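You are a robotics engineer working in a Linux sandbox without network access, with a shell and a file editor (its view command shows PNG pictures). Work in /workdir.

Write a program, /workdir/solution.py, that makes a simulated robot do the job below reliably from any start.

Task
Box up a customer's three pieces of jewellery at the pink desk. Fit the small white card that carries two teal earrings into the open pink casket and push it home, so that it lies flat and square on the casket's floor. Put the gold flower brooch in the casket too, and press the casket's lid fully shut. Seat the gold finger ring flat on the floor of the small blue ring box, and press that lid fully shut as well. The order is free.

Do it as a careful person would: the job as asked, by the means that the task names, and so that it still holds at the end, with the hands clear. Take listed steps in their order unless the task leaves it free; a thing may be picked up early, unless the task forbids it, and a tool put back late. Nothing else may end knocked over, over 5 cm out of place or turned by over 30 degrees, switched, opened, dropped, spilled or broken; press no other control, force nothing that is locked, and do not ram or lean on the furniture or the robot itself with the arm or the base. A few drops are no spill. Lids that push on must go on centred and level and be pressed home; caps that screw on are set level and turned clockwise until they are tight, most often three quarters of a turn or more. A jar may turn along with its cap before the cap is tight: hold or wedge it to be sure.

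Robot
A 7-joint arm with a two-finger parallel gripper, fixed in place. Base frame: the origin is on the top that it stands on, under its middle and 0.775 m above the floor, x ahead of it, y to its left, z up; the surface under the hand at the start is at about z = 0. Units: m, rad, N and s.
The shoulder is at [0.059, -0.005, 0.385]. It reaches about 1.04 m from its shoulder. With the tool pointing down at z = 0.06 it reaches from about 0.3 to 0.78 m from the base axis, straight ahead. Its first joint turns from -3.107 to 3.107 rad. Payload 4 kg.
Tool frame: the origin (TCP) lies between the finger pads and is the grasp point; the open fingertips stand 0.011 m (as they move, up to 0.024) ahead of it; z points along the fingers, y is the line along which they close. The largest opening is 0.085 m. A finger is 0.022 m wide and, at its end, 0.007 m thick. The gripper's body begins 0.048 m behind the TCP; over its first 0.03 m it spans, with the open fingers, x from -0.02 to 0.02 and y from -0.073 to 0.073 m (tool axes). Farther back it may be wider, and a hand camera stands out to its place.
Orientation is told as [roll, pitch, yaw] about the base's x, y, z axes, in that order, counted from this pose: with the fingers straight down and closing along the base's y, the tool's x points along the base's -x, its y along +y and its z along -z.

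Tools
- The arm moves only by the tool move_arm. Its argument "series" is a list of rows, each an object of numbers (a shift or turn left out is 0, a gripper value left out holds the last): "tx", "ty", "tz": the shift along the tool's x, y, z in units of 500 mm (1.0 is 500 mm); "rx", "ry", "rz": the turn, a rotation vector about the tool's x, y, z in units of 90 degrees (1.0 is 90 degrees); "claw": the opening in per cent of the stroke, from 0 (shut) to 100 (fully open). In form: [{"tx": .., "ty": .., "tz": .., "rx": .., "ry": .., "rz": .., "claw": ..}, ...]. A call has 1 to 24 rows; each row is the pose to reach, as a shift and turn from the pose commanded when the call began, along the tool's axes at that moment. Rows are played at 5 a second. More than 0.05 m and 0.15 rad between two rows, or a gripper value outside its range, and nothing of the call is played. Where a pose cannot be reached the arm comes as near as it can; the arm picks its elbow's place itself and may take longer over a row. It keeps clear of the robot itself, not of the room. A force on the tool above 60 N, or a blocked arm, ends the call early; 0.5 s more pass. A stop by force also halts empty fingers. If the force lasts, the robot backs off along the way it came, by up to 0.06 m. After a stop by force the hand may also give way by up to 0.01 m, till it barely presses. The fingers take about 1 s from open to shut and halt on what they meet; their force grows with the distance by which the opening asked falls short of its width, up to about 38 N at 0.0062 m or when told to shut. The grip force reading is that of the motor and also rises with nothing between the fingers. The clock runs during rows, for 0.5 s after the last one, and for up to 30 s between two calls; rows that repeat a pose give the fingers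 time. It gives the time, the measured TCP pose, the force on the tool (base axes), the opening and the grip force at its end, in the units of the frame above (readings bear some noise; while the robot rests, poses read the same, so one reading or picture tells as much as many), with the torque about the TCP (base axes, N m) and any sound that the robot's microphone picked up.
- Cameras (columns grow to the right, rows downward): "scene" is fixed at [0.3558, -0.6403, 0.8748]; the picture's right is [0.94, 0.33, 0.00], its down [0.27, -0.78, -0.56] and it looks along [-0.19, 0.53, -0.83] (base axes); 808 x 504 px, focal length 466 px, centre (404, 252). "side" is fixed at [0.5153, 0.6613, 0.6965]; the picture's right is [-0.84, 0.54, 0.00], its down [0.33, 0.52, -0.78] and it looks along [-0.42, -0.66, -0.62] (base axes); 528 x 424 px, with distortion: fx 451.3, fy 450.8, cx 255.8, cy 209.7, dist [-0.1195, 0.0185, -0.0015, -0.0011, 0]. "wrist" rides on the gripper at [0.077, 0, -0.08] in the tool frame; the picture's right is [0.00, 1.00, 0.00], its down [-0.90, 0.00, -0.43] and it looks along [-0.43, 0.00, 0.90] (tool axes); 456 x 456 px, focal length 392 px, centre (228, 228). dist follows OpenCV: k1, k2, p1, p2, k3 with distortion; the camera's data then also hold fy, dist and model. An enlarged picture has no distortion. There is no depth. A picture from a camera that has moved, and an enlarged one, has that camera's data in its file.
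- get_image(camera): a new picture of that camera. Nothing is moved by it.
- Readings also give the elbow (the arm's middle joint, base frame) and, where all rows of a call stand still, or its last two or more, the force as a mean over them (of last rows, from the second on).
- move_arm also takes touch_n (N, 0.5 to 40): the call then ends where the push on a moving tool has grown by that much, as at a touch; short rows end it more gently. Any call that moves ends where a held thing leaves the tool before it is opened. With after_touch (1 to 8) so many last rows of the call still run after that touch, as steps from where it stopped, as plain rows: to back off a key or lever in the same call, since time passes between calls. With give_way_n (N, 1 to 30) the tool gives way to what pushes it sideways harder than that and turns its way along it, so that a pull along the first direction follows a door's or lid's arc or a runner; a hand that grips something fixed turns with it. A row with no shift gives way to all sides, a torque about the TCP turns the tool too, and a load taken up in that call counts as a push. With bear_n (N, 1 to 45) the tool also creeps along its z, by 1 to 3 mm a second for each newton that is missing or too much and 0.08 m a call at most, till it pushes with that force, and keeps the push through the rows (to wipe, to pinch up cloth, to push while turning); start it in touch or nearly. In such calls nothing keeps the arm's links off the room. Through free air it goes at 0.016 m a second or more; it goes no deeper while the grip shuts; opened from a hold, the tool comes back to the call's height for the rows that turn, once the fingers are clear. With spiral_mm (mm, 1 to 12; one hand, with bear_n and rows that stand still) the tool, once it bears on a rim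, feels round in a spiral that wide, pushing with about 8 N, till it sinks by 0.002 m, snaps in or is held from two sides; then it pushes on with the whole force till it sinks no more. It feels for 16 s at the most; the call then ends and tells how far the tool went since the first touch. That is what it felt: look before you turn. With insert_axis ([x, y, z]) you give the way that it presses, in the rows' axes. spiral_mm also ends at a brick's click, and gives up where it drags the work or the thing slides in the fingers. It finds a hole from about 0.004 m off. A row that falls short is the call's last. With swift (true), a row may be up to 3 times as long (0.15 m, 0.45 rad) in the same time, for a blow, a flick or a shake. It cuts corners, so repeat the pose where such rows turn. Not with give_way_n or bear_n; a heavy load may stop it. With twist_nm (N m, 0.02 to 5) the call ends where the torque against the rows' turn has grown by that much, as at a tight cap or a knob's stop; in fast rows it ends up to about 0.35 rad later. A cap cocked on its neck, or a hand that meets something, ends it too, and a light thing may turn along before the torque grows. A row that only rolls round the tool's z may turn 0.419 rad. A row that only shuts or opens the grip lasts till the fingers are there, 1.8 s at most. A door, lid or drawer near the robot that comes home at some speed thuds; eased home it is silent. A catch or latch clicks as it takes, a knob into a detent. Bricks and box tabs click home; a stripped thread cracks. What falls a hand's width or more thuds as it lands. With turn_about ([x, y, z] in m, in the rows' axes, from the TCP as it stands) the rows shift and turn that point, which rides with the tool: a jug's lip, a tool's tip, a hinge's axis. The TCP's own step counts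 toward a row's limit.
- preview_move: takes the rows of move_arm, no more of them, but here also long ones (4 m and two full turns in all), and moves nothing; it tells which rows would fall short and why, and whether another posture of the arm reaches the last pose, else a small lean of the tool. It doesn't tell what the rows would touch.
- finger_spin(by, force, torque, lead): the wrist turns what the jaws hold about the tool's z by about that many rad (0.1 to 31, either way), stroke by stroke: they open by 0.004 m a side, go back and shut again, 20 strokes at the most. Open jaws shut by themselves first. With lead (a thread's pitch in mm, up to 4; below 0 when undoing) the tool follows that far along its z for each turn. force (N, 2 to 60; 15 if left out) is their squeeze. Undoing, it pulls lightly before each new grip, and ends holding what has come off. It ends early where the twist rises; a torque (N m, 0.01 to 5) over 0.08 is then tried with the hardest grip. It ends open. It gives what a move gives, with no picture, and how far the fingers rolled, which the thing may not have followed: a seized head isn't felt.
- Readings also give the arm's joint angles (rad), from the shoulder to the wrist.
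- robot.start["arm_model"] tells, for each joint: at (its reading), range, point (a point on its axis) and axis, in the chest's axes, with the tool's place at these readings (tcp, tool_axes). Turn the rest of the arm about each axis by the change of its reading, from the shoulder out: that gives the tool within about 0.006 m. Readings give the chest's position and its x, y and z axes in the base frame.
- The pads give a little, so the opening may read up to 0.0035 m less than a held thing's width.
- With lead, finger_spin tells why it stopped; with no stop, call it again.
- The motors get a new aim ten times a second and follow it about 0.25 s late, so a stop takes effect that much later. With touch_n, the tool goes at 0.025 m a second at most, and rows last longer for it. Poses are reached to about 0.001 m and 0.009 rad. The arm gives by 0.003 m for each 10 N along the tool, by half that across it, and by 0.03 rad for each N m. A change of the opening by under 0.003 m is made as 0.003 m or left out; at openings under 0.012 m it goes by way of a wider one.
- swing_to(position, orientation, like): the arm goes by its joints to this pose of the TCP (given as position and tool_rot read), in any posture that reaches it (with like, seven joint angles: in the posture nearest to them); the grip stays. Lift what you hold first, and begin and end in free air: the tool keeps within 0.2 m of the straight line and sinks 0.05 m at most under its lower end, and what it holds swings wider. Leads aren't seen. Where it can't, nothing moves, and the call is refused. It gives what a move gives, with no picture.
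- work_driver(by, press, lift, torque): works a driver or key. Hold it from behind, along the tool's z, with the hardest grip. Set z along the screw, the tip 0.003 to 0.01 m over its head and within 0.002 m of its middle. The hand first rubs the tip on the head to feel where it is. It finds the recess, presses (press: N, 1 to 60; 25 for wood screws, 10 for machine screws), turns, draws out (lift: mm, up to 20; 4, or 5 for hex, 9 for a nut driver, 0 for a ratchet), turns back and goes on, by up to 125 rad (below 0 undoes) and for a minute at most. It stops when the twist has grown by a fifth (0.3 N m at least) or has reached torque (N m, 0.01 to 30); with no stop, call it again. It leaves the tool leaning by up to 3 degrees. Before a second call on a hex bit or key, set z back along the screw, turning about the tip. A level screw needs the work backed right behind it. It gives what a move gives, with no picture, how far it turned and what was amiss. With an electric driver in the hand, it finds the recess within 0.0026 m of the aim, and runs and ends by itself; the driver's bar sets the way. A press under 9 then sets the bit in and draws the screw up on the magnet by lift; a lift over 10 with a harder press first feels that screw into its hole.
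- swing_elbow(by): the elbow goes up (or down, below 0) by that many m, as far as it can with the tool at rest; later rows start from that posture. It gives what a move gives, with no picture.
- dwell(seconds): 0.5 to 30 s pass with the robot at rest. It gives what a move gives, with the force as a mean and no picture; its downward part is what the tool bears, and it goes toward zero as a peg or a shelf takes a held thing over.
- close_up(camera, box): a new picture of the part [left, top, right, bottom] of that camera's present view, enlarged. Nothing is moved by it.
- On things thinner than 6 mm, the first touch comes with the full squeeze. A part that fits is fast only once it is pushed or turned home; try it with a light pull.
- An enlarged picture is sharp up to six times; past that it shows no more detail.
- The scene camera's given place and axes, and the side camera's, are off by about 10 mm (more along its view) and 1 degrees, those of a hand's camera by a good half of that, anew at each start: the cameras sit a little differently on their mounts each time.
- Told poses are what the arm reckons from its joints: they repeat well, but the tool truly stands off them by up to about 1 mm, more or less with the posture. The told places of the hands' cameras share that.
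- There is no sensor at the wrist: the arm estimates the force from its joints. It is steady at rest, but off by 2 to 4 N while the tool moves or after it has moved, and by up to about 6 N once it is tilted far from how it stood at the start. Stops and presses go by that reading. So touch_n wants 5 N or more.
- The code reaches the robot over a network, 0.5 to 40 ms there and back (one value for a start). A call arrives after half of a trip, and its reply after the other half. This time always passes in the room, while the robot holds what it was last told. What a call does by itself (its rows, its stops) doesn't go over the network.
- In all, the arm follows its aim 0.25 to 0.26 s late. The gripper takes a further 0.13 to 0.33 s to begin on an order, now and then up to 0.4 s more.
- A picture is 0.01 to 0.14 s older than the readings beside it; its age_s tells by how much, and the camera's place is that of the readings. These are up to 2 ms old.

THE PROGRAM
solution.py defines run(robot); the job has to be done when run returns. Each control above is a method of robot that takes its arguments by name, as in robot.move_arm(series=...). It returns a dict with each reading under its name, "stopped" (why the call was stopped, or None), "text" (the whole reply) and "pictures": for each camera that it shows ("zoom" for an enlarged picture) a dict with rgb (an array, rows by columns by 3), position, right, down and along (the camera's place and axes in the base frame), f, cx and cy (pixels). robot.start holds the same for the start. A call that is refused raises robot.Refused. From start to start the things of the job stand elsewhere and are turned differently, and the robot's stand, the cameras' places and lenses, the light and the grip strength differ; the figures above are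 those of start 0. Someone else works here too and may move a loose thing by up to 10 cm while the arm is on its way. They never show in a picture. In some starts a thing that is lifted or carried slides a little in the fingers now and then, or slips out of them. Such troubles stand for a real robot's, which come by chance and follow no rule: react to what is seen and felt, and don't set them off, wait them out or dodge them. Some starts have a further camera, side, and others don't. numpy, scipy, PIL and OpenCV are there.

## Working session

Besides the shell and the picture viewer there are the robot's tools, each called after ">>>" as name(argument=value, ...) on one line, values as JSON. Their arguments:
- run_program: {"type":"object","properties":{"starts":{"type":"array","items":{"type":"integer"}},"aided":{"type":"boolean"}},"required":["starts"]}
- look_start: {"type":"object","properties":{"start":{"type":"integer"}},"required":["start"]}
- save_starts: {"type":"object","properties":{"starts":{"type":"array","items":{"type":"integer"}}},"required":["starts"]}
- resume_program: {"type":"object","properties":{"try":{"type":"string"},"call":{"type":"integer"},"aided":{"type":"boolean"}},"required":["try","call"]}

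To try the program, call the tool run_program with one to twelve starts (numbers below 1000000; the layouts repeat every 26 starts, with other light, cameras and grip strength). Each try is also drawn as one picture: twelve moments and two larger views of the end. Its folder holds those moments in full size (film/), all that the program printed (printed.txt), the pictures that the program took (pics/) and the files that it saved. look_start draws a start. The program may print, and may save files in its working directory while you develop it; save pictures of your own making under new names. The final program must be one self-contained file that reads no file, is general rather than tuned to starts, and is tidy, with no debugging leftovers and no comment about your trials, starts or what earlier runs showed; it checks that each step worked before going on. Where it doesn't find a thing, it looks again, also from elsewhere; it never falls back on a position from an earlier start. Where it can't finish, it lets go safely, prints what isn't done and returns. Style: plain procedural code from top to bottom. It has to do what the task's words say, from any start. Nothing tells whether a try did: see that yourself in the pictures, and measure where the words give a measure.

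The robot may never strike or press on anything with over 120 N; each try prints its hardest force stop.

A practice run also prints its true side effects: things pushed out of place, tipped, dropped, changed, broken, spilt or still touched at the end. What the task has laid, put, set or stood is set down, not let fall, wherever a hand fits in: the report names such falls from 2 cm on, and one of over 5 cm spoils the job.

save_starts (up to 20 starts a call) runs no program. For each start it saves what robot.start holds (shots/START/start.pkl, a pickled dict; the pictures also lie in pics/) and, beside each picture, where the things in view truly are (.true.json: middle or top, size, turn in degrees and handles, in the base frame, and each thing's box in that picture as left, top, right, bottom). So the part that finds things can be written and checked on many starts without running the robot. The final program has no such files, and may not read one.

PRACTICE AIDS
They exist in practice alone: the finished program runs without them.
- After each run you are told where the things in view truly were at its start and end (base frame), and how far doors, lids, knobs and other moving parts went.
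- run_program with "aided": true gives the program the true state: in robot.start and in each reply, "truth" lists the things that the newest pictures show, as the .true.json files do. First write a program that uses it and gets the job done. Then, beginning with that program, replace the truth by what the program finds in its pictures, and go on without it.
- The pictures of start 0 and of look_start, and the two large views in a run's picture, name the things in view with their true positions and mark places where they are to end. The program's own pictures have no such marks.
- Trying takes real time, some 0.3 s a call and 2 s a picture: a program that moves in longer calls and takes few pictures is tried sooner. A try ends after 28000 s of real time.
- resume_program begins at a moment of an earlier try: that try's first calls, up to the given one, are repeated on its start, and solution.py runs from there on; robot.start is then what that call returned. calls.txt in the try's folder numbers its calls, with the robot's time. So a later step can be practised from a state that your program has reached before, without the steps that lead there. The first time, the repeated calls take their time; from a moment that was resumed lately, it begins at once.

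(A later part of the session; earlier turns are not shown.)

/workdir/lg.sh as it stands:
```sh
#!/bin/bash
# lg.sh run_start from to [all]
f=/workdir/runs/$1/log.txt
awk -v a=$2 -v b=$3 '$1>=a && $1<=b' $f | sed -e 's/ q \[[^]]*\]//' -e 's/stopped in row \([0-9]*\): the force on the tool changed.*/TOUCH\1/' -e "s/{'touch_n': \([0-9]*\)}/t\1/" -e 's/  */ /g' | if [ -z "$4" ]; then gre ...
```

```bash
cd /workdir && cat src/e_find.py src/c_map.py
```

```text
# ----------------------------------------------------------------------------------- finding

def wide_view(job):
    picture = job.robot.get_image(camera='wrist')['pictures']['wrist']
    return correct(make_view(picture, hand_blocks(job), job.cast), job.fix)


def keep_view(job):
    """Take a whole picture, keep it for searching and add it to the map."""
    job.views.append(wide_view(job))
    carve(job, job.views[-1])
    del job.views[:-MAX_VIEWS]


def close_view(job, points):
    """An enlarged picture of the part of the wrist camera's view that holds these points."""
    first = job.views[0]
    lens = Record(eye=job.tcp + job.tool @ LENS, axes=job.tool @ LENS_AXES, focal=first.focal, centre=first.centre)
    pixels = project(correct(lens, job.fix), points)
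    limit = min(first.rgb.shape[:2])
    size = int(np.clip(np.ptp(pixels, axis=0).max(), limit / 5, limit))
    left, top = np.clip((pixels.min(0) + pixels.max(0) - size) / 2, 0, limit - size).astype(int).tolist()
    picture = job.robot.close_up(camera='wrist', box=[left, top, left + size, top + size])['pictures']['zoom']
    return correct(make_view(picture, hand_blocks(job), job.cast), job.fix)


def survey(job):
    """Look over the desk, in two rings round the arm, for as far as the desk goes."""
    start = posture(job.tcp, job.tool)
    start[2] = max(start[2], 0.33)
    straight(job, *tool_pose(start))
    set_fingers(job, 0.07)
    twist = 0.6 if job.views else 0.0
    rings = (0.25, 0.31, 0.26, 0.28, 0.12), (0.33, 0.34, 0.44, 0.50, 0.06)
    spots = [(np.array([radius, azimuth, height, twist, np.sin(pitch), 0]),
              ARM_AXIS + seen * np.array([np.cos(azimuth), np.sin(azimuth)]), around)
             for radius, height, pitch, seen, around in rings
             for azimuth in MAX_AZIMUTH - 0.02 - np.radians(np.arange(0, 260, 32))]
    near = list(range(len(spots) // 2))
    while near:
        index = min(near, key=lambda k: abs(spots[k][0] - posture(job.tcp, job.tool))[[0, 1, 0]].sum())
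        travel(job, *tool_pose(spots.pop(index)[0]))
        job.views.append(wide_view(job))
        job.cast = colour_cast(job.views)
        for view in job.views:
            view.cast = job.cast
        carve(job, job.views[-1])
        near = [k for k, (_, seen, around) in enumerate(spots)
                if max(bare_share(job, seen, 0.06), bare_share(job, seen, around)) > 0.12 or len(job.views) < 3]
    job.fix = calibrate(job.views, job.opening)
    for view in job.views:
        correct(view, job.fix)
    recarve(job)
    update_heights(job)


def look_at(job, target, distance, aim):
    """Bring the camera as nearly over a point as it can be, with the point aim off the tool's axis."""
    heading, pitch, roll = lattice(np.radians(np.arange(0, 360, 15)), aim + np.radians([-30, -20, -10, 0, 10, 20]),
                                   np.radians([-25, -12, 0, 12, 25])).T
    tools = attitude(heading, pitch, roll)
    rays = tools @ [-np.sin(aim), 0, np.cos(aim)]
    eyes = target - distance * rays
    blocked = hidden(target + 0.03 * UP, eyes, solids(job)[:len(STAND)])
    costs = 8 * (1 + rays[:, 2]) + 0.5 * roll ** 2 + 3 * blocked
    for eye in job.looked_from:
        costs += ramp(np.linalg.norm(eyes - eye, axis=1), 0.1, 0.0)
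    tcps = eyes - tools @ LENS
    shape = hand_shape(job.opening, job.held)
    cost, index = choose(job, tools, tcps[:, None], costs, shape)
    if cost > 8 or crowding(job, tcps[index], tools[index], shape) > 0.7:
        return False
    travel(job, tcps[index], tools[index])
    job.looked_from.append(eyes[index])
    keep_view(job)
    return True


def extent(name, pose, base, slack):
    """Points that bound a thing and the slack round it."""
    if name in PIECES:
        return circle(max(PIECES[name].half) * 1.3 + slack, base, 8) + [*pose[:2], 0]
    box = BOXES[name]
    reach = max(box.half) + slack
    return np.vstack([circle(1.3 * reach, 0, 8), circle(reach, box.rim + 2 * box.half[0], 8)]) + [*pose[:2], 0]


def fit_box(job, name, view, score, pose):
    """A box's pose by its edges, as (score, pose); where it was last seen wins a near tie with a new place."""
    last = job.last_seen.get(name)
    # The edges fit just as well back to front, and the card may lie across them.
    back_to_front = last and np.cos(pose[2] - last[1][2]) < -0.9
    blocks = list(view.blocks)
    if 'card' in job.poses:
        base, card = job.last_seen['card']
        blocks.append((np.r_[card[:2], base + 0.01], turn('z', card[2]), np.r_[PIECES['card'].half + 0.005, 0.01]))
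    guesses = [(pose, 0.13 if back_to_front else 0.03)] if score >= SEEN else []
    fits = []
    for guess, handicap in guesses + ([(last[1], 0.0)] if last else []):
        fitted, crisp = fit_edges(view, name, guess, blocks + box_solids(name, guess, LID_OPEN))
        fits.append((crisp - handicap, fitted))
    return max(fits, key=lambda fit: fit[0], default=(0.0, pose))


def settle(job, name, base, pose):
    """Note where a thing lies."""
    job.poses[name] = pose
    job.last_seen[name] = base, pose
    update_heights(job)


def confirm(job, name, pose, base):
    """Look closely for a thing near a pose from where the camera is, and note where it lies."""
    slack = 0.045 if name == 'casket' else 0.02
    view = close_view(job, extent(name, pose, base, slack))
    cell = 0.0004 if name in PIECES and PIECES[name].round else 0.001
    score, pose = scan(view, name, pose, slack, base, cell)[0]
    if name in BOXES:
        score, pose = fit_box(job, name, view, score, pose)
    elif level_under(job, name, pose) != base:
        base = level_under(job, name, pose)
        score, pose = scan(view, name, pose, slack / 2, base, cell)[0]
    if score < SEEN or name in PIECES and not base and cuts_into_box(job, name, pose):
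        return False
    if name == 'card':
        pose = fit_edges(view, name, pose, view.blocks + solids(job), base)[0]
    settle(job, name, base, pose)
    return True


def sightings(job, name):
    """Where the kept views may show a thing, on the desk or in an open box: (score, base, pose)."""
    found = []
    for view in job.views:
        if name not in view.peaks:
            ahead = view.axes[:, 2] / min(view.axes[2, 2], -0.5)
            peaks = scan(view, name, view.eye - ahead * view.eye[2], 0.7 * view.eye[2])
            view.peaks[name] = [(score, 0.0, pose) for score, pose in peaks]
            for box in open_boxes(job) if name in PIECES else []:
                score, pose = scan(view, name, job.poses[box], max(BOXES[box].half), BOXES[box].floor)[0]
                if inside(job, box, pose):
                    view.peaks[name].append((score + 0.2, BOXES[box].floor, pose))
        found += view.peaks[name]
    radius = 1.3 * max((BOXES.get(name) or PIECES[name]).half) + 0.015
    return [(score * (1 if base else ramp(bare_share(job, pose, radius), 0.0, 0.4)), base, pose)
            for score, base, pose in found
            if job.desk[cells_of(circle(0.04, 0) + pose)].any() and np.linalg.norm(pose[:2] - ARM_AXIS) < 0.68]


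def find(job, name, looks=30):
    """Find a thing: try where it was last, then its likeliest sightings, then look from elsewhere."""
    job.poses.pop(name, None)
    job.veiled.discard(name)
    job.looked_from = []
    last = job.last_seen.get(name)
    origin = last[1][:2] if last else job.tcp[:2]
    places = [place for place in lattice(*[np.arange(-0.72, 0.73, 0.12)] * 2)
              if np.linalg.norm(place - ARM_AXIS) < 0.52 and bare_share(job, place, 0.05) > 0.3]
    places.sort(key=lambda place: np.linalg.norm(place - origin))
    places = [job.poses[box][:2] for box in open_boxes(job) if not last] + places
    rejected = []
    for _ in range(looks):
        leads = [(2.0, *last)] if last and not rejected else sightings(job, name)
        leads = [lead for lead in leads if lead[0] > LIKELY and sum(
            np.linalg.norm(lead[2][:2] - spot) < 0.015 for spot in rejected) < (2 if lead[0] > 0.7 else 1)]
        if leads:
            _, base, pose = max(leads, key=lambda lead: lead[0])
            # With a piece in the fingers, the first look is from low down.
            distance, aim = (0.36 if rejected else 0.19, 0.16) if job.held else (0.33, 0.26)
            if look_at(job, np.r_[pose[:2], base], distance, aim) and confirm(job, name, pose, base):
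                return
            rejected.append(pose[:2])
        elif places:
            look_at(job, np.r_[places.pop(0), 0], 0.36, 0.3)
        else:
            break
    raise Missing(f'the {name} was not found')


def colour_cloud(job, name, views):
    """The points in space near a piece's last place that all these views show in its colour."""
    x, y = job.last_seen[name][1][:2]
    steps = np.arange(-0.1, 0.1, 0.002)
    points = lattice(x + steps, y + steps, np.arange(0.002, 0.05, 0.002))
    cells = cells_of(points)
    points = points[job.desk[cells] & (job.heights[1][cells] == 0)]
    masks = [cv2.dilate(colours_of(view)[PIECES[name].colour], None) > 0.5 for view in views]
    shown = np.array([ndimage.map_coordinates(mask, project(view, points).T[::-1], order=0)
                      for view, mask in zip(views, masks)])
    points, shown = points[shown.sum(0) >= 2], shown[:, shown.sum(0) >= 2]
    keep = np.all([seen | hidden(points, view.eye, solids(job) + view.blocks) for view, seen in zip(views, shown)], 0)
    # The hinges and the other pieces are gold too.
    for other, pose in job.poses.items():
        if other in BOXES:
            off_hinge = abs(relative(points, pose) - [BOXES[other].half[0], 0])
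            keep &= (off_hinge > [0.005, BOXES[other].half[1]]).any(1)
        else:
            keep &= (abs(relative(points, pose)) > PIECES[other].half + 0.003).any(1)
    return points[keep]


def sight_askew(job, name):
    """Look from three sides for a piece that doesn't lie flat; gives the points that belong to it."""
    target = np.r_[job.last_seen[name][1][:2], 0.02]
    job.looked_from = []
    views = [job.views[-1] for _ in range(3) if look_at(job, target, 0.3, 0.26)]
    points = colour_cloud(job, name, views) if len(views) > 1 else []
    if len(points) < 30:
        raise Missing(f'the {name} was not found askew either')
    spots = KDTree(points[:, :2])
    radius = min(PIECES[name].half) + 0.003
    middle = points[spots.query_ball_point(points[:, :2], radius, return_length=True).argmax()]
    for _ in range(3):
        near = points[spots.query_ball_point(middle[:2], radius)]
        middle = near.mean(0)
    return near


def follow_box(job, name):
    """Settle a box's pose on its edges as the camera sees them now; tells whether they were there."""
    pose = job.poses[name]
    view = close_view(job, placed(outline(name)[0] * [1.3, 1.3, 1], pose))
    fitted, crisp = fit_edges(view, name, pose, view.blocks + solids(job))
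    if crisp < 0.5 or np.linalg.norm(fitted[:2] - pose[:2]) > 0.006:
        return False
    job.poses[name] = fitted
    job.last_seen[name] = 0.0, fitted
    return True


def refresh(job, name):
    """Measure a thing again from where the camera is; if it can't be seen there, find it.

    A thing that then turns out not to have moved is only veiled from here, and keeps its pose.
    """
    base, pose = job.last_seen[name]
    seen = confirm(job, name, pose, base) if name in PIECES else follow_box(job, name)
    if not seen and name not in job.veiled:
        keep_view(job)
        find(job, name)
        if np.linalg.norm(job.poses[name][:2] - pose[:2]) < 0.005:
            job.veiled.add(name)


def refresh_held_card(job):
    """Measure how the card sits in the fingers."""
    base, pose = held_pose(job)
    view = wide_view(job)
    fitted, crisp = fit_edges(view, 'card', pose, view.blocks[:-1], base, (0.003, 0.003, 0.08))
    if crisp > 0.8:
        job.held.offset[:2] += (fitted - pose)[:2] @ turn('z', pose[2] - job.held.turned)[:2, :2]
        job.held.turned += fitted[2] - pose[2]


def refresh_held_ring(job):
    """Measure how far along the pads the ring sits, from the two arcs that show between them."""
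    base, pose = held_pose(job)
    view = wide_view(job)
    gold = colours_of(view)['gold']
    shifts = np.linspace(-0.015, 0.015, 61)
    centres = np.c_[placed(np.outer(shifts, [1, 0, 0]), pose)[:, :2], 0 * shifts + pose[2]]

    def arc(radius, z, middle):
        points = placed(circle(radius, base + z, 7, middle - 0.6, middle + 0.8), centres)
        return sample(gold, project(view, points)).mean(1)

    near = arc(0.0102, 0.003, 0) - arc(0.0135, 0.0, 0)
    far = arc(0.0088, 0.005, np.pi) - arc(0.0135, 0.006, np.pi)
    scores = np.minimum(near, far)
    if scores.max() > 0.3:
        job.held.offset[0] += shifts[scores > 0.8 * scores.max()].mean()


# -------------------------------------------------------------------------------- free space

def bare_desk(job, view):
    """The pixels that show smooth pink desk, rather than clutter, a box or the robot."""
    shades = shades_of(view)
    light, red, blue = (cv2.GaussianBlur(shades, (0, 0), 0.8) - DESK_TINT).transpose(2, 0, 1)
    grain = cv2.blur(abs(shades[..., 0] - cv2.GaussianBlur(shades[..., 0], (0, 0), 2)), (5, 5))
    rich = red > np.where(view.rgb[..., 0] > 248, -0.3, -0.13)
    bare = rich & (red < 0.25) & (abs(blue + 0.02) < 0.1) & (light > -1.5) & (grain < 0.04)
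    rows, columns = bare.shape
    pixels = lattice(np.arange(1.5, rows, 4), np.arange(1.5, columns, 4))[:, ::-1]
    rays = np.c_[(pixels - view.centre) / view.focal, np.ones(len(pixels))] @ view.axes.T
    ground = view.eye - rays * view.eye[2] / np.minimum(rays[:, 2:], -0.2)
    covered = hidden(ground, view.eye, solids(job) + view.blocks) | (rays[:, 2] > -0.2)
    covered = cv2.dilate(covered.reshape(-1, len(np.arange(1.5, columns, 4))).astype(np.uint8), None)
    bare &= cv2.resize(covered, (columns, rows)) == 0
    return cv2.morphologyEx(bare.astype(np.float32), cv2.MORPH_OPEN, np.ones((5, 5), np.uint8))


def carve(job, view):
    """Lower the map wherever this view looks through to the bare desk."""
    bare = bare_desk(job, view)
    for z in np.arange(0, min(MAP_TOP, view.eye[2] - 0.05), 0.006):
        through = from_above(view, bare, (-MAP_HALF, -MAP_HALF), CELL, MAP_SIZE, z) > 0.9
        job.carved[through & (job.carved > z)] = z


def recarve(job):
    job.carved = np.full((MAP_SIZE, MAP_SIZE), MAP_TOP, np.float32)
    for view in job.views:
        carve(job, view)


def cells_of(points):
    index = np.clip(np.round((points[..., :2] + MAP_HALF) / CELL).astype(int), 0, MAP_SIZE - 1)
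    return index[..., 0], index[..., 1]


def bare_share(job, centre, radius):
    """How much of a circle on the desk has been seen bare."""
    return np.mean(job.carved[cells_of(circle(radius, 0, 24)[:, :2] + centre[:2])] == 0)


def disc(radius):
    """The map's cells within this radius, as a kernel."""
    return cv2.getStructuringElement(cv2.MORPH_ELLIPSE, (2 * round(radius / CELL) + 1,) * 2)


def update_heights(job):
    """The desk's extent, and the clutter's greatest height within each of MAP_RADII of each cell."""
    bare = cv2.morphologyEx((job.carved == 0).astype(np.uint8), cv2.MORPH_OPEN, np.ones((4, 4), np.uint8))
    parts = ndimage.label(cv2.dilate(bare, np.ones((5, 5), np.uint8)))[0] * bare
    largest = parts == np.bincount(parts[parts > 0]).argmax()
    corners = cv2.boxPoints(cv2.minAreaRect(cv2.findNonZero(largest.astype(np.uint8))))
    job.desk = cv2.fillConvexPoly(np.zeros_like(bare), corners.round().astype(np.int32), 1) > 0
    # The desk's edge is curved, so what is unseen along it counts only as part of something farther in.
    within = cv2.erode(job.desk.astype(np.uint8), disc(EDGE_BAND))
    clutter = np.minimum(job.carved, cv2.dilate(job.carved * within, disc(EDGE_BAND + 2 * CELL)))
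    # What has not been seen is taller far away, and empty only off the desk's edge by the arm or by a piece.
    steps = CELL * np.arange(MAP_SIZE) - MAP_HALF
    far = np.hypot(steps[:, None] - ARM_AXIS[0], steps - ARM_AXIS[1]) > 0.55
    for _, pose in (job.last_seen[name] for name in PIECES if name in job.last_seen):
        far &= job.desk | (np.hypot(steps[:, None] - pose[0], steps - pose[1]) > 0.2)
    heights = np.where(job.desk, clutter, far * job.carved) * (1 + 0.5 * far.astype(np.float32))
    known = [((*STAND[0][0][:2], 0), np.add(STAND[0][1][:2], 0.008))]
    for name, pose in job.poses.items():
        if name in BOXES:
            behind = 0.4 * BOXES[name].half[0] + BOXES[name].lid
            middle = placed(np.array([[behind / 2, 0, 0]]), pose)[0]
            known.append(((*middle[:2], pose[2]), BOXES[name].half + [behind / 2 + 0.008, 0.008]))
        else:
            known.append((pose, PIECES[name].half + 0.008))
    for pose, (x, y) in known:
        corners = placed(np.array([[x, y, 0], [-x, y, 0], [-x, -y, 0], [x, -y, 0]]), pose)
        cv2.fillConvexPoly(heights, np.stack(cells_of(corners)[::-1], -1).astype(np.int32), 0)
    heights = cv2.morphologyEx(heights, cv2.MORPH_OPEN, np.ones((3, 3), np.uint8))
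    job.heights = [cv2.dilate(heights, disc(radius)) for radius in MAP_RADII]


def held_corners(held):
    """Points round the piece in the fingers, in the tool frame."""
    level = placed(rim_of(held.name), (0, 0, held.turned)) + held.offset
    return level @ held.lean


def hand_shape(opening, held=None):
    """Points on the outside of the hand in the tool frame, each followed by the margin it wants."""
    inner, tip = opening / 2, fingertip(opening)
    knuckle = np.array([0.061, -0.0635]) + opening / STROKE * np.array([0.007, -0.0235])
    finger = np.array([[PAD_HALF, inner, tip, 0.003],
                       [PAD_HALF, inner + PAD_THICK, tip, 0.003],
                       [PAD_HALF, inner + PAD_THICK, tip - 0.0062, 0.003],
                       [0.0075, inner + 0.0135, tip - 0.0062, 0.003],
                       [0.0075, inner + 0.0135, tip - 0.034, 0.004],
                       [0.0135, inner + 0.031, tip - 0.048, 0.008],
                       [0.0135, *knuckle, 0.010],
                       [0.0195, 0.0375, -0.1, 0.010]])
    profile = np.vstack([finger[:3], *[np.linspace(a, b, 3, endpoint=False) for a, b in zip(finger[3:], finger[4:])],
                         np.linspace(finger[2], [PAD_HALF, inner + PAD_THICK, tip - 0.0375, 0.004], 4)[1:],
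                         np.linspace([0.0195, inner + 0.007, tip - 0.04, 0.006], [0.0195, 0.013, -0.078, 0.01], 3)])
    parts = [profile * [x, y, 1, 1] for x in (-1, 0, 1) for y in (-1, 1)]
    bulky = [circle(0.0375, z, 12) for z in (-0.078, -0.105, -0.13)]
    bulky += [circle(0.046, z, 12) for z in (-0.155, -0.19, -0.23, -0.27)]
    bulky.append(LENS + lattice([-0.021, 0, 0.021], [-0.021, 0, 0.021], [-0.025, 0.005]) @ LENS_AXES.T)
    bulky.append(lattice([0.08], [-0.045, 0, 0.045], [-0.15, -0.2]))
    bulky.append(lattice([-0.05, -0.063], [-0.019, 0, 0.019], [-0.083, -0.12]))
    parts += [np.c_[points, np.full(len(points), 0.012)] for points in bulky]
    if held:
        corners = held_corners(held)
        parts.append(np.c_[corners, np.full(len(corners), 0.003)])
    return np.vstack(parts)


def hand_blocks(job):
    """What the fingers and the piece in them hide from the wrist camera, as (centre, axes, half size)."""
    inner, tip = job.opening / 2, fingertip(job.opening)
    finger = [((0, inner + 0.0032, tip - 0.019), (0.0115, 0.004, 0.0195)),
              ((0, inner + 0.008, tip - 0.025), (0.008, 0.007, 0.0195)),
              ((0, inner + 0.018, tip - 0.058), (0.02, 0.018, 0.022))]
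    blocks = [(job.tcp + job.tool @ np.multiply(centre, [1, sign, 1]), job.tool, np.array(half))
              for centre, half in finger for sign in (-1, 1)]
    if job.held:
        base, pose = held_pose(job)
        half = np.r_[PIECES[job.held.name].half + 0.003, 0.0003]
        blocks.append((np.r_[pose[:2], base], turn('z', pose[2]), half))
    return blocks


def crowding(job, tcps, tools, shape, room=0.0, without=None):
    """How far the hand intrudes on its margins at each pose: 0 is clear, 1 is touching."""
    points = (tcps[..., None, :] + shape[:, :3] @ np.swapaxes(tools, -1, -2)).astype(np.float32)
    cells = cells_of(points)
    gap = np.full(points.shape[:-1], 1.0)
    for radius, heights in zip(MAP_RADII, job.heights):
        top = heights[cells]
        gap = np.minimum(gap, np.where(top > 0, np.hypot(radius, np.maximum(points[..., 2] - top, 0)), 1))
    margins = shape[:, 3] + room
    for centre, axes, half in solids(job, without):
        bounds = abs(axes) @ half + margins.max()
        near = np.all([abs(points[..., k] - centre[k]) < bounds[k] for k in range(3)], 0)
        beyond = abs((points[near] - centre) @ axes) - half
        distance = np.linalg.norm(np.maximum(beyond, 0), axis=1) + np.minimum(beyond.max(1), 0)
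        gap[near] = np.minimum(gap[near], distance)
    intrusion = np.maximum(1 - gap / margins, 0) ** 2
    return intrusion.max(-1) + 5 * intrusion.mean(-1)
```

```bash
cd /workdir && ls runs/046_start23 | head -20; grep -v '^ *[0-9]* *move_arm' runs/046_start23/printed.txt | cut -c1-220 | tail -80
```

```text
calls.txt
film
film.png
log.txt
map.pkl
pics
printed.txt
solution.py
v004.pkl
v007.pkl
v011.pkl
v014.pkl
v017.pkl
v020.pkl
v023.pkl
v024.pkl
v028.pkl
v029.pkl
v033.pkl
v034.pkl
[107] pack: the fingers closed to 0 mm, which is not the brooch
[135] pack: no way of holding the hand is within reach
[145] pack: no way of holding the hand is within reach
[153] pack: no way of holding the hand is within reach
[161] pack: no way of holding the hand is within reach
[169] pack: no way of holding the hand is within reach
[177] pack: no way of holding the hand is within reach
[185] pack: no way of holding the hand is within reach
[216] Not done: the brooch is not packed; the casket is not shut.
```

```bash
cd /workdir && ./lg.sh 046_start23 85 160 | cut -c1-220
```

```text
 87 116.5 edges ring box crisp 0.98 moved [-0.1 0.1 0.2] err [ 1.4 -0.6 -0.1] z0.012
 93 132.5 >> make_room brooch
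 93 132.5 tightness 1.16
 93 132.5 way_out [-0.0175 0.0303 0. ]
 93 132.5 tightness 5.31
 93 132.5 >> pick brooch
 93 132.5 choose 8.86 own 1.74 crowd [1.03 1.16] head 60 pitch -35 roll -0 r 0.400 az 98 tw -38
 94 132.5 preview every row is in reach
 96 137.2 swin 0 {'by': 0.3} [0.1962 0.3792 0.2343] w 0.0 F [-1.3 3.4 -1.7] 
101 147.9 scan brooch score 0.89 [-0.0832 0.2388 0. ] err [ 1.8 -0.2 -50. ] z0.005
107 158.3 PRINT pack: the fingers closed to 0 mm, which is not the brooch
107 158.3 >> back_off
109 162.4 >> find casket
109 162.4 choose 0.11 own 0.00 crowd [0.] head 150 pitch 15 roll -0 r 0.266 az 54 tw 96
114 168.7 scan casket score 1.49 [0.0996 0.2829 2.3562] err [ 0.6 -0.1 0. ] z0.024
114 168.7 edges casket crisp 0.88 moved [ 0.1 -0.3 0. ] err [ 0.7 -0.4 0. ] z0.024
114 168.7 edges casket crisp 0.88 moved [ 0.1 -0.3 -0.1] err [ 0.7 -0.4 0. ] z0.024
114 168.7 >> recover brooch
114 168.7 >> find brooch
114 168.7 choose 0.17 own 0.12 crowd [0.] head 195 pitch 25 roll -0 r 0.306 az 76 tw 119
119 172.6 scan brooch score 0.04 [-0.1032 0.2188 0. ] err [ 28.8 6.8 -52. ] z0.005
119 172.6 choose 0.33 own 0.31 crowd [0.] head 198 pitch 15 roll 12 r 0.385 az 97 tw 100
125 176.2 scan brooch score 0.04 [-0.1016 0.22 0. ] err [ 30.4 8. -52. ] z0.005
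125 176.2 choose 1.14 own 1.12 crowd [0.] head 215 pitch 25 roll 11 r 0.423 az 98 tw 115
129 178.3 scan brooch score 1.00 [-0.1315 0.2113 0. ] err [ 0.5 -0.7 -52. ] z0.005
129 178.3 >> make_room brooch
129 178.3 tightness 37.75
129 178.3 way_out [0. 0.055 0. ]
129 178.3 tightness 14.15
129 178.3 >> pick brooch
129 178.3 choose 228.44 own 1.78 crowd [37.75 9.66] head 20 pitch -35 roll -0 r 0.275 az 94 tw -74
130 178.3 preview would fall short: row 1 (row 1: the arm would meet the robot's body; short by 0.145 m and 2.007 rad; no clear posture reaches the last pose from here)
130 178.3 choose 228.88 own 2.14 crowd [37.79 12.45] head 200 pitch 35 roll -0 r 0.275 az 94 tw 106
131 178.3 preview would fall short: row 1 (row 1: the arm would meet the robot's body; short by 0.104 m and 0.192 rad; no clear posture reaches the last pose from here)
131 178.3 choose 241.64 own 1.74 crowd [39.91 8.75] head 40 pitch -35 roll -0 r 0.333 az 99 tw -59
132 178.3 preview would fall short: row 1 (row 1: the arm would meet the robot's body; short by 0.047 m and 0.628 rad; no clear posture reaches the last pose from here)
132 178.3 choose 241.71 own 2.11 crowd [39.92 8.83] head 220 pitch 35 roll -0 r 0.333 az 99 tw 121
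133 178.3 preview would fall short: row 1 (row 1: the arm would meet the robot's body; short by 0.099 m and 0.122 rad; no clear posture reaches the last pose from here)
133 178.3 choose 247.45 own 1.76 crowd [40.92 9.08] head 30 pitch -35 roll -0 r 0.305 az 96 tw -66
134 178.3 preview would fall short: row 1 (row 1: the arm would meet the robot's body; short by 0.055 m and 0.785 rad; no clear posture reaches the last pose from here)
134 178.3 choose 247.58 own 2.12 crowd [40.9 9.2] head 210 pitch 35 roll -0 r 0.305 az 96 tw 114
135 178.3 preview would fall short: row 1 (row 1: the arm would meet the robot's body; short by 0.101 m and 0.122 rad; no clear posture reaches the last pose from here)
135 178.3 choose none
135 178.3 PRINT pack: no way of holding the hand is within reach
135 178.3 >> back_off
135 178.3 >> find casket
135 178.3 choose 0.00 own 0.00 crowd [0.] head 165 pitch 15 roll -0 r 0.300 az 56 tw 109
139 182.9 scan casket score 1.49 [0.0997 0.2826 2.3562] err [ 0.7 -0.4 0. ] z0.024
139 182.9 edges casket crisp 0.88 moved [-0. -0. 0.1] err [ 0.7 -0.4 0.1] z0.024
139 182.9 edges casket crisp 0.88 moved [-0. -0. 0.1] err [ 0.7 -0.4 0.1] z0.024
139 182.9 >> make_room brooch
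139 182.9 way_out [0. 0.055 0. ]
139 182.9 tightness 14.15
139 182.9 >> pick brooch
139 182.9 choose 228.44 own 1.77 crowd [37.75 9.66] head 20 pitch -35 roll -0 r 0.275 az 94 tw -74
140 182.9 preview would fall short: row 1 (row 1: the arm would meet the robot's body; short by 0.153 m and 1.134 rad; no clear posture reaches the last pose from here)
140 182.9 choose 228.89 own 2.14 crowd [37.79 12.45] head 200 pitch 35 roll -0 r 0.275 az 94 tw 106
141 182.9 preview would fall short: row 1 (row 1: the arm would meet the robot's body; short by 0.176 m and 0.349 rad; no clear posture reaches the last pose from here)
141 182.9 choose 241.63 own 1.74 crowd [39.91 8.75] head 40 pitch -35 roll -0 r 0.333 az 99 tw -59
142 182.9 preview would fall short: row 1 (row 1: the arm would meet the robot's body; short by 0.137 m and 0.873 rad; no clear posture reaches the last pose from here)
142 182.9 choose 241.72 own 2.11 crowd [39.92 8.83] head 220 pitch 35 roll -0 r 0.333 az 99 tw 121
143 182.9 preview would fall short: row 1 (row 1: the arm would meet the robot's body; short by 0.175 m and 0.506 rad; no clear posture reaches the last pose from here)
143 182.9 choose 247.44 own 1.76 crowd [40.92 9.08] head 30 pitch -35 roll -0 r 0.305 az 96 tw -66
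144 182.9 preview would fall short: row 1 (row 1: the arm would meet the robot's body; short by 0.145 m and 0.995 rad; no clear posture reaches the last pose from here)
144 182.9 choose 247.59 own 2.13 crowd [40.9 9.2] head 210 pitch 35 roll -0 r 0.305 az 96 tw 114
145 182.9 preview would fall short: row 1 (row 1: the arm would meet the robot's body; short by 0.176 m and 0.419 rad; no clear posture reaches the last pose from here)
145 182.9 choose none
145 182.9 PRINT pack: no way of holding the hand is within reach
145 182.9 >> back_off
145 182.9 >> find casket
145 182.9 choose 0.00 own 0.00 crowd [0.] head 165 pitch 15 roll -0 r 0.300 az 56 tw 109
147 182.9 scan casket score 1.49 [0.0997 0.2826 2.3562] err [ 0.7 -0.4 0. ] z0.024
147 182.9 edges casket crisp 0.88 moved [-0.1 -0.1 0.1] err [ 0.6 -0.5 0.1] z0.024
147 182.9 edges casket crisp 0.88 moved [-0.1 -0.1 -0. ] err [ 0.5 -0.5 0.1] z0.024
147 182.9 >> make_room brooch
147 182.9 way_out [0. 0.055 0. ]
147 182.9 tightness 14.15
147 182.9 >> pick brooch
147 182.9 choose 228.44 own 1.77 crowd [37.75 9.66] head 20 pitch -35 roll -0 r 0.275 az 94 tw -74
148 182.9 preview would fall short: row 1 (row 1: the arm would meet the robot's body; short by 0.153 m and 1.134 rad; no clear posture reaches the last pose from here)
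148 182.9 choose 228.89 own 2.14 crowd [37.79 12.45] head 200 pitch 35 roll -0 r 0.275 az 94 tw 106
149 182.9 preview would fall short: row 1 (row 1: the arm would meet the robot's body; short by 0.176 m and 0.349 rad; no clear posture reaches the last pose from here)
149 182.9 choose 241.63 own 1.74 crowd [39.91 8.75] head 40 pitch -35 roll -0 r 0.333 az 99 tw -59
150 182.9 preview would fall short: row 1 (row 1: the arm would meet the robot's body; short by 0.137 m and 0.873 rad; no clear posture reaches the last pose from here)
150 182.9 choose 241.72 own 2.11 crowd [39.92 8.83] head 220 pitch 35 roll -0 r 0.333 az 99 tw 121
151 182.9 preview would fall short: row 1 (row 1: the arm would meet the robot's body; short by 0.175 m and 0.506 rad; no clear posture reaches the last pose from here)
151 182.9 choose 247.44 own 1.76 crowd [40.92 9.08] head 30 pitch -35 roll -0 r 0.305 az 96 tw -66
152 182.9 preview would fall short: row 1 (row 1: the arm would meet the robot's body; short by 0.145 m and 0.995 rad; no clear posture reaches the last pose from here)
152 182.9 choose 247.59 own 2.13 crowd [40.9 9.2] head 210 pitch 35 roll -0 r 0.305 az 96 tw 114
153 182.9 preview would fall short: row 1 (row 1: the arm would meet the robot's body; short by 0.176 m and 0.419 rad; no clear posture reaches the last pose from here)
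153 182.9 choose none
153 182.9 PRINT pack: no way of holding the hand is within reach
153 182.9 >> back_off
153 182.9 >> find casket
153 182.9 choose 0.00 own 0.00 crowd [0.] head 165 pitch 15 roll -0 r 0.300 az 56 tw 109
155 182.9 scan casket score 1.49 [0.0995 0.2825 2.3562] err [ 0.5 -0.5 0. ] z0.024
155 182.9 edges casket crisp 0.88 moved [-0. -0. 0.2] err [ 0.5 -0.5 0.2] z0.024
155 182.9 edges casket crisp 0.88 moved [-0. -0. 0.1] err [ 0.5 -0.5 0.2] z0.024
155 182.9 >> make_room brooch
155 182.9 way_out [0. 0.055 0. ]
155 182.9 tightness 14.15
155 182.9 >> pick brooch
155 182.9 choose 228.44 own 1.77 crowd [37.75 9.66] head 20 pitch -35 roll -0 r 0.275 az 94 tw -74
156 182.9 preview would fall short: row 1 (row 1: the arm would meet the robot's body; short by 0.153 m and 1.134 rad; no clear posture reaches the last pose from here)
156 182.9 choose 228.89 own 2.14 crowd [37.79 12.45] head 200 pitch 35 roll -0 r 0.275 az 94 tw 106
157 182.9 preview would fall short: row 1 (row 1: the arm would meet the robot's body; short by 0.176 m and 0.349 rad; no clear posture reaches the last pose from here)
157 182.9 choose 241.63 own 1.74 crowd [39.91 8.75] head 40 pitch -35 roll -0 r 0.333 az 99 tw -59
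158 182.9 preview would fall short: row 1 (row 1: the arm would meet the robot's body; short by 0.137 m and 0.873 rad; no clear posture reaches the last pose from here)
158 182.9 choose 241.72 own 2.11 crowd [39.92 8.83] head 220 pitch 35 roll -0 r 0.333 az 99 tw 121
159 182.9 preview would fall short: row 1 (row 1: the arm would meet the robot's body; short by 0.175 m and 0.506 rad; no clear posture reaches the last pose from here)
159 182.9 choose 247.44 own 1.76 crowd [40.92 9.08] head 30 pitch -35 roll -0 r 0.305 az 96 tw -66
160 182.9 preview would fall short: row 1 (row 1: the arm would meet the robot's body; short by 0.145 m and 0.995 rad; no clear posture reaches the last pose from here)
160 182.9 choose 247.59 own 2.13 crowd [40.9 9.2] head 210 pitch 35 roll -0 r 0.305 az 96 tw 114
```

View /workdir/runs/046_start23/film.png

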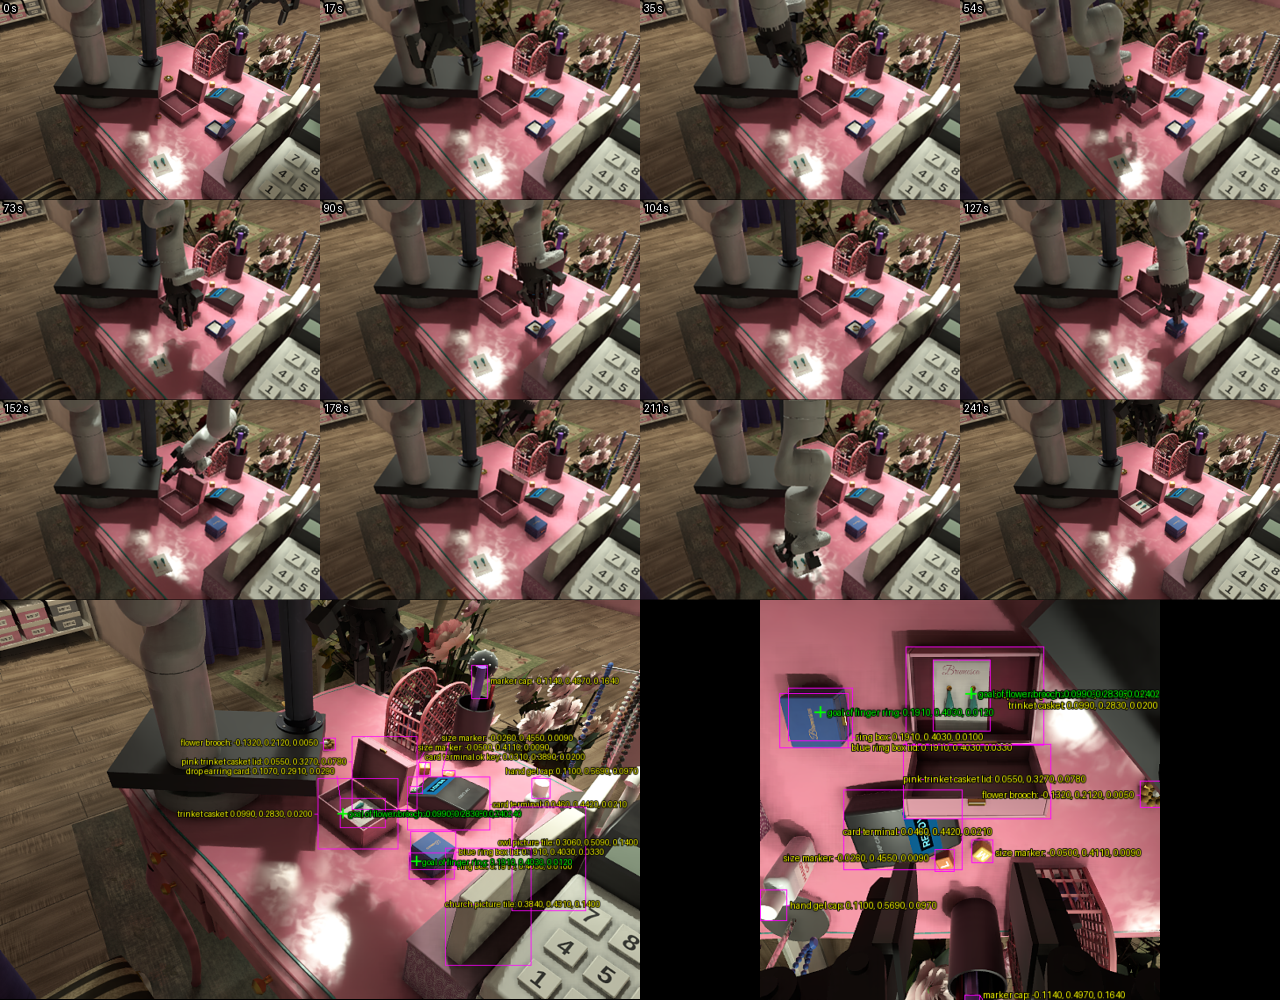

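```bash
cd /workdir && ./lg.sh 046_start5 50 140 | grep -v preview | cut -c1-200 | head -90
```

```text
 51 62.2 scan casket score 1.46 [ 0.2823 -0.0985 0.7854] err [-0.7 0.5 0. ] z0.024
 51 62.2 edges casket crisp 0.83 moved [ 0.4 -0.7 -0.4] err [-0.3 -0.1 -0.4] z0.024
 51 62.2 >> find ring
 51 62.2 choose 0.01 own 0.00 crowd [0.] head 240 pitch 15 roll -0 r 0.467 az -14 tw -106
 56 67.8 scan ring score 1.56 [ 0.4457 -0.2315 0. ] err [ -0.3 -0.5 -32. ] z0.003
 56 67.8 >> find brooch
 56 67.8 choose 0.09 own 0.00 crowd [0.] head -60 pitch 15 roll -0 r 0.249 az 64 tw -124
 61 73.9 scan brooch score 0.91 [0.2365 0.1078 0. ] err [ -1.5 -1.2 -126. ] z0.005
 61 73.9 >> find card
 61 73.9 choose 0.02 own 0.00 crowd [0.] head 225 pitch 15 roll -0 r 0.301 az -31 tw -104
 64 82.8 scan card score 1.08 [ 0.2243 -0.2485 5.4978] err [-1.7 -0.5 0. ] z0.005
 64 82.8 edges card crisp 0.97 moved [ 1.2 -0.3 -0. ] err [-0.5 -0.8 -0. ] z0.005
 64 82.8 >> shove ring box
 64 82.8 choose 6.86 own 0.32 crowd [0. 0.17 1.09 0. ] head 225 pitch -5 roll -0 r 0.370 az -33 tw -102
 69 88.5 edges ring box crisp 0.69 moved [ 0.3 -0.4 0.1] err [-0.7 -0.2 -0.1] z0.012
 74 99.4 >> find ring box
 74 99.4 choose 0.00 own 0.00 crowd [0.] head 255 pitch 15 roll -0 r 0.356 az -6 tw -99
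 78 102.2 scan ring box score 1.27 [ 0.379 -0.1678 5.4978] err [-1. 0.2 0. ] z0.012
 78 102.2 edges ring box crisp 0.98 moved [ 0.2 -0.2 -0.2] err [-0.7 0. -0.2] z0.012
 78 102.2 edges ring box crisp 0.98 moved [ 0.2 -0.2 -0.1] err [-0.7 0. -0.2] z0.012
 78 102.2 >> find ring
 78 102.2 choose 0.01 own 0.00 crowd [0.] head 240 pitch 15 roll -0 r 0.467 az -14 tw -106
 81 103.7 scan ring score 1.82 [ 0.4461 -0.2319 0. ] err [ 0.1 -0.9 -32. ] z0.003
 81 103.7 >> make_room ring
 81 103.7 tightness 0.46
 81 103.7 >> pick ring
 81 103.7 choose 6.37 own 3.29 crowd [0. 0.46] head 170 pitch -15 roll -0 r 0.377 az -35 tw -155
 86 111.5 scan ring score 1.58 [ 0.4449 -0.2319 0. ] err [ -1.1 -0.9 -32. ] z0.003
 92 121.9 >> place ring
 92 121.9 choose 4.22 own 0.60 crowd [0.12 0.58 0.11] head -45 pitch -15 roll -0 r 0.437 az -31 tw -14
 93 121.9 way [ 0.394 -0.223 0.222] [ 0.394 -0.223 0.222] [ 0.362 -0.261 0.222] [ 0.408 -0.197 0.222] [ 0.379 -0.167 0.068]
100 136.1 held ring offset [ 0.0009 -0. -0.0263] true rel [0.1 0.7] 0.0048
101 136.1 edges ring box crisp 0.00 moved [0. 0. 0.] err [ 12.3 -16. -0.2] z0.012
102 136.1 >> find ring box
102 136.1 choose 0.01 own -0.00 crowd [0.] head -30 pitch 9 roll -0 r 0.248 az -27 tw -3
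102 136.1 way [ 0.381 -0.17 0.084] [ 0.295 -0.153 0.084] [ 0.299 -0.249 0.099] [ 0.324 -0.136 0.099] [ 0.324 -0.136 0.099]
108 142.1 scan ring box score 1.23 [ 0.3663 -0.153 5.4978] err [-0.7 -1. 0. ] z0.012
108 142.1 edges ring box crisp 0.96 moved [-0.4 0.6 -0.7] err [-1.2 -0.4 -0.7] z0.012
108 142.1 edges ring box crisp 0.38 moved [-0.2 2.8 2.8] err [ 12.1 -13.2 2.6] z0.012
108 142.1 choose 4.07 own 0.60 crowd [0. 0.58 0. ] head -46 pitch -15 roll -0 r 0.417 az -30 tw -16
109 142.1 way [ 0.324 -0.136 0.099] [ 0.265 -0.214 0.099] [ 0.365 -0.152 0.068] [ 0.365 -0.152 0.068] [ 0.365 -0.152 0.068]
112 146.2 held ring offset [ 0.0009 -0. -0.0263] true rel [0.3 0. ] 0.0039
113 146.2 edges ring box crisp 0.00 moved [0. 0. 0.] err [-1.2 -0.4 -0.7] z0.012
114 146.2 >> find ring box
114 146.2 choose 0.06 own -0.00 crowd [0.] head 15 pitch 9 roll -0 r 0.268 az -43 tw 58
114 146.2 way [ 0.365 -0.151 0.068] [ 0.365 -0.151 0.068] [ 0.231 -0.243 0.099] [ 0.305 -0.169 0.099] [ 0.305 -0.169 0.099]
119 151.0 scan ring box score 1.11 [ 0.3658 -0.1524 5.4978] err [-1.2 -0.4 0. ] z0.012
119 151.0 edges ring box crisp 0.97 moved [-0.3 -0.2 -0.7] err [-1.5 -0.6 -0.7] z0.012
119 151.0 edges ring box crisp 0.97 moved [-0.3 -0.2 0. ] err [-1.5 -0.6 -0.7] z0.012
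119 151.0 choose 4.12 own 0.60 crowd [0. 0.58 0. ] head -46 pitch -15 roll -0 r 0.417 az -30 tw -16
120 151.0 way [ 0.305 -0.169 0.099] [ 0.231 -0.243 0.099] [ 0.365 -0.152 0.068] [ 0.365 -0.152 0.068] [ 0.365 -0.152 0.068]
125 158.4 held ring offset [ 0.001 -0. -0.0263] true rel [-0. -0.1] 0.0039
126 158.4 edges ring box crisp 0.00 moved [0. 0. 0.] err [-1.5 -0.6 -0.7] z0.012
137 172.9 >> lies_well ring
138 172.9 scan ring score 0.21 [ 0.3522 -0.1527 0. ] err [-17.8 4.3 166. ] z0.015
139 172.9 >> find ring
139 172.9 choose 0.05 own 0.00 crowd [0.] head -75 pitch 15 roll -0 r 0.273 az -5 tw -70
```

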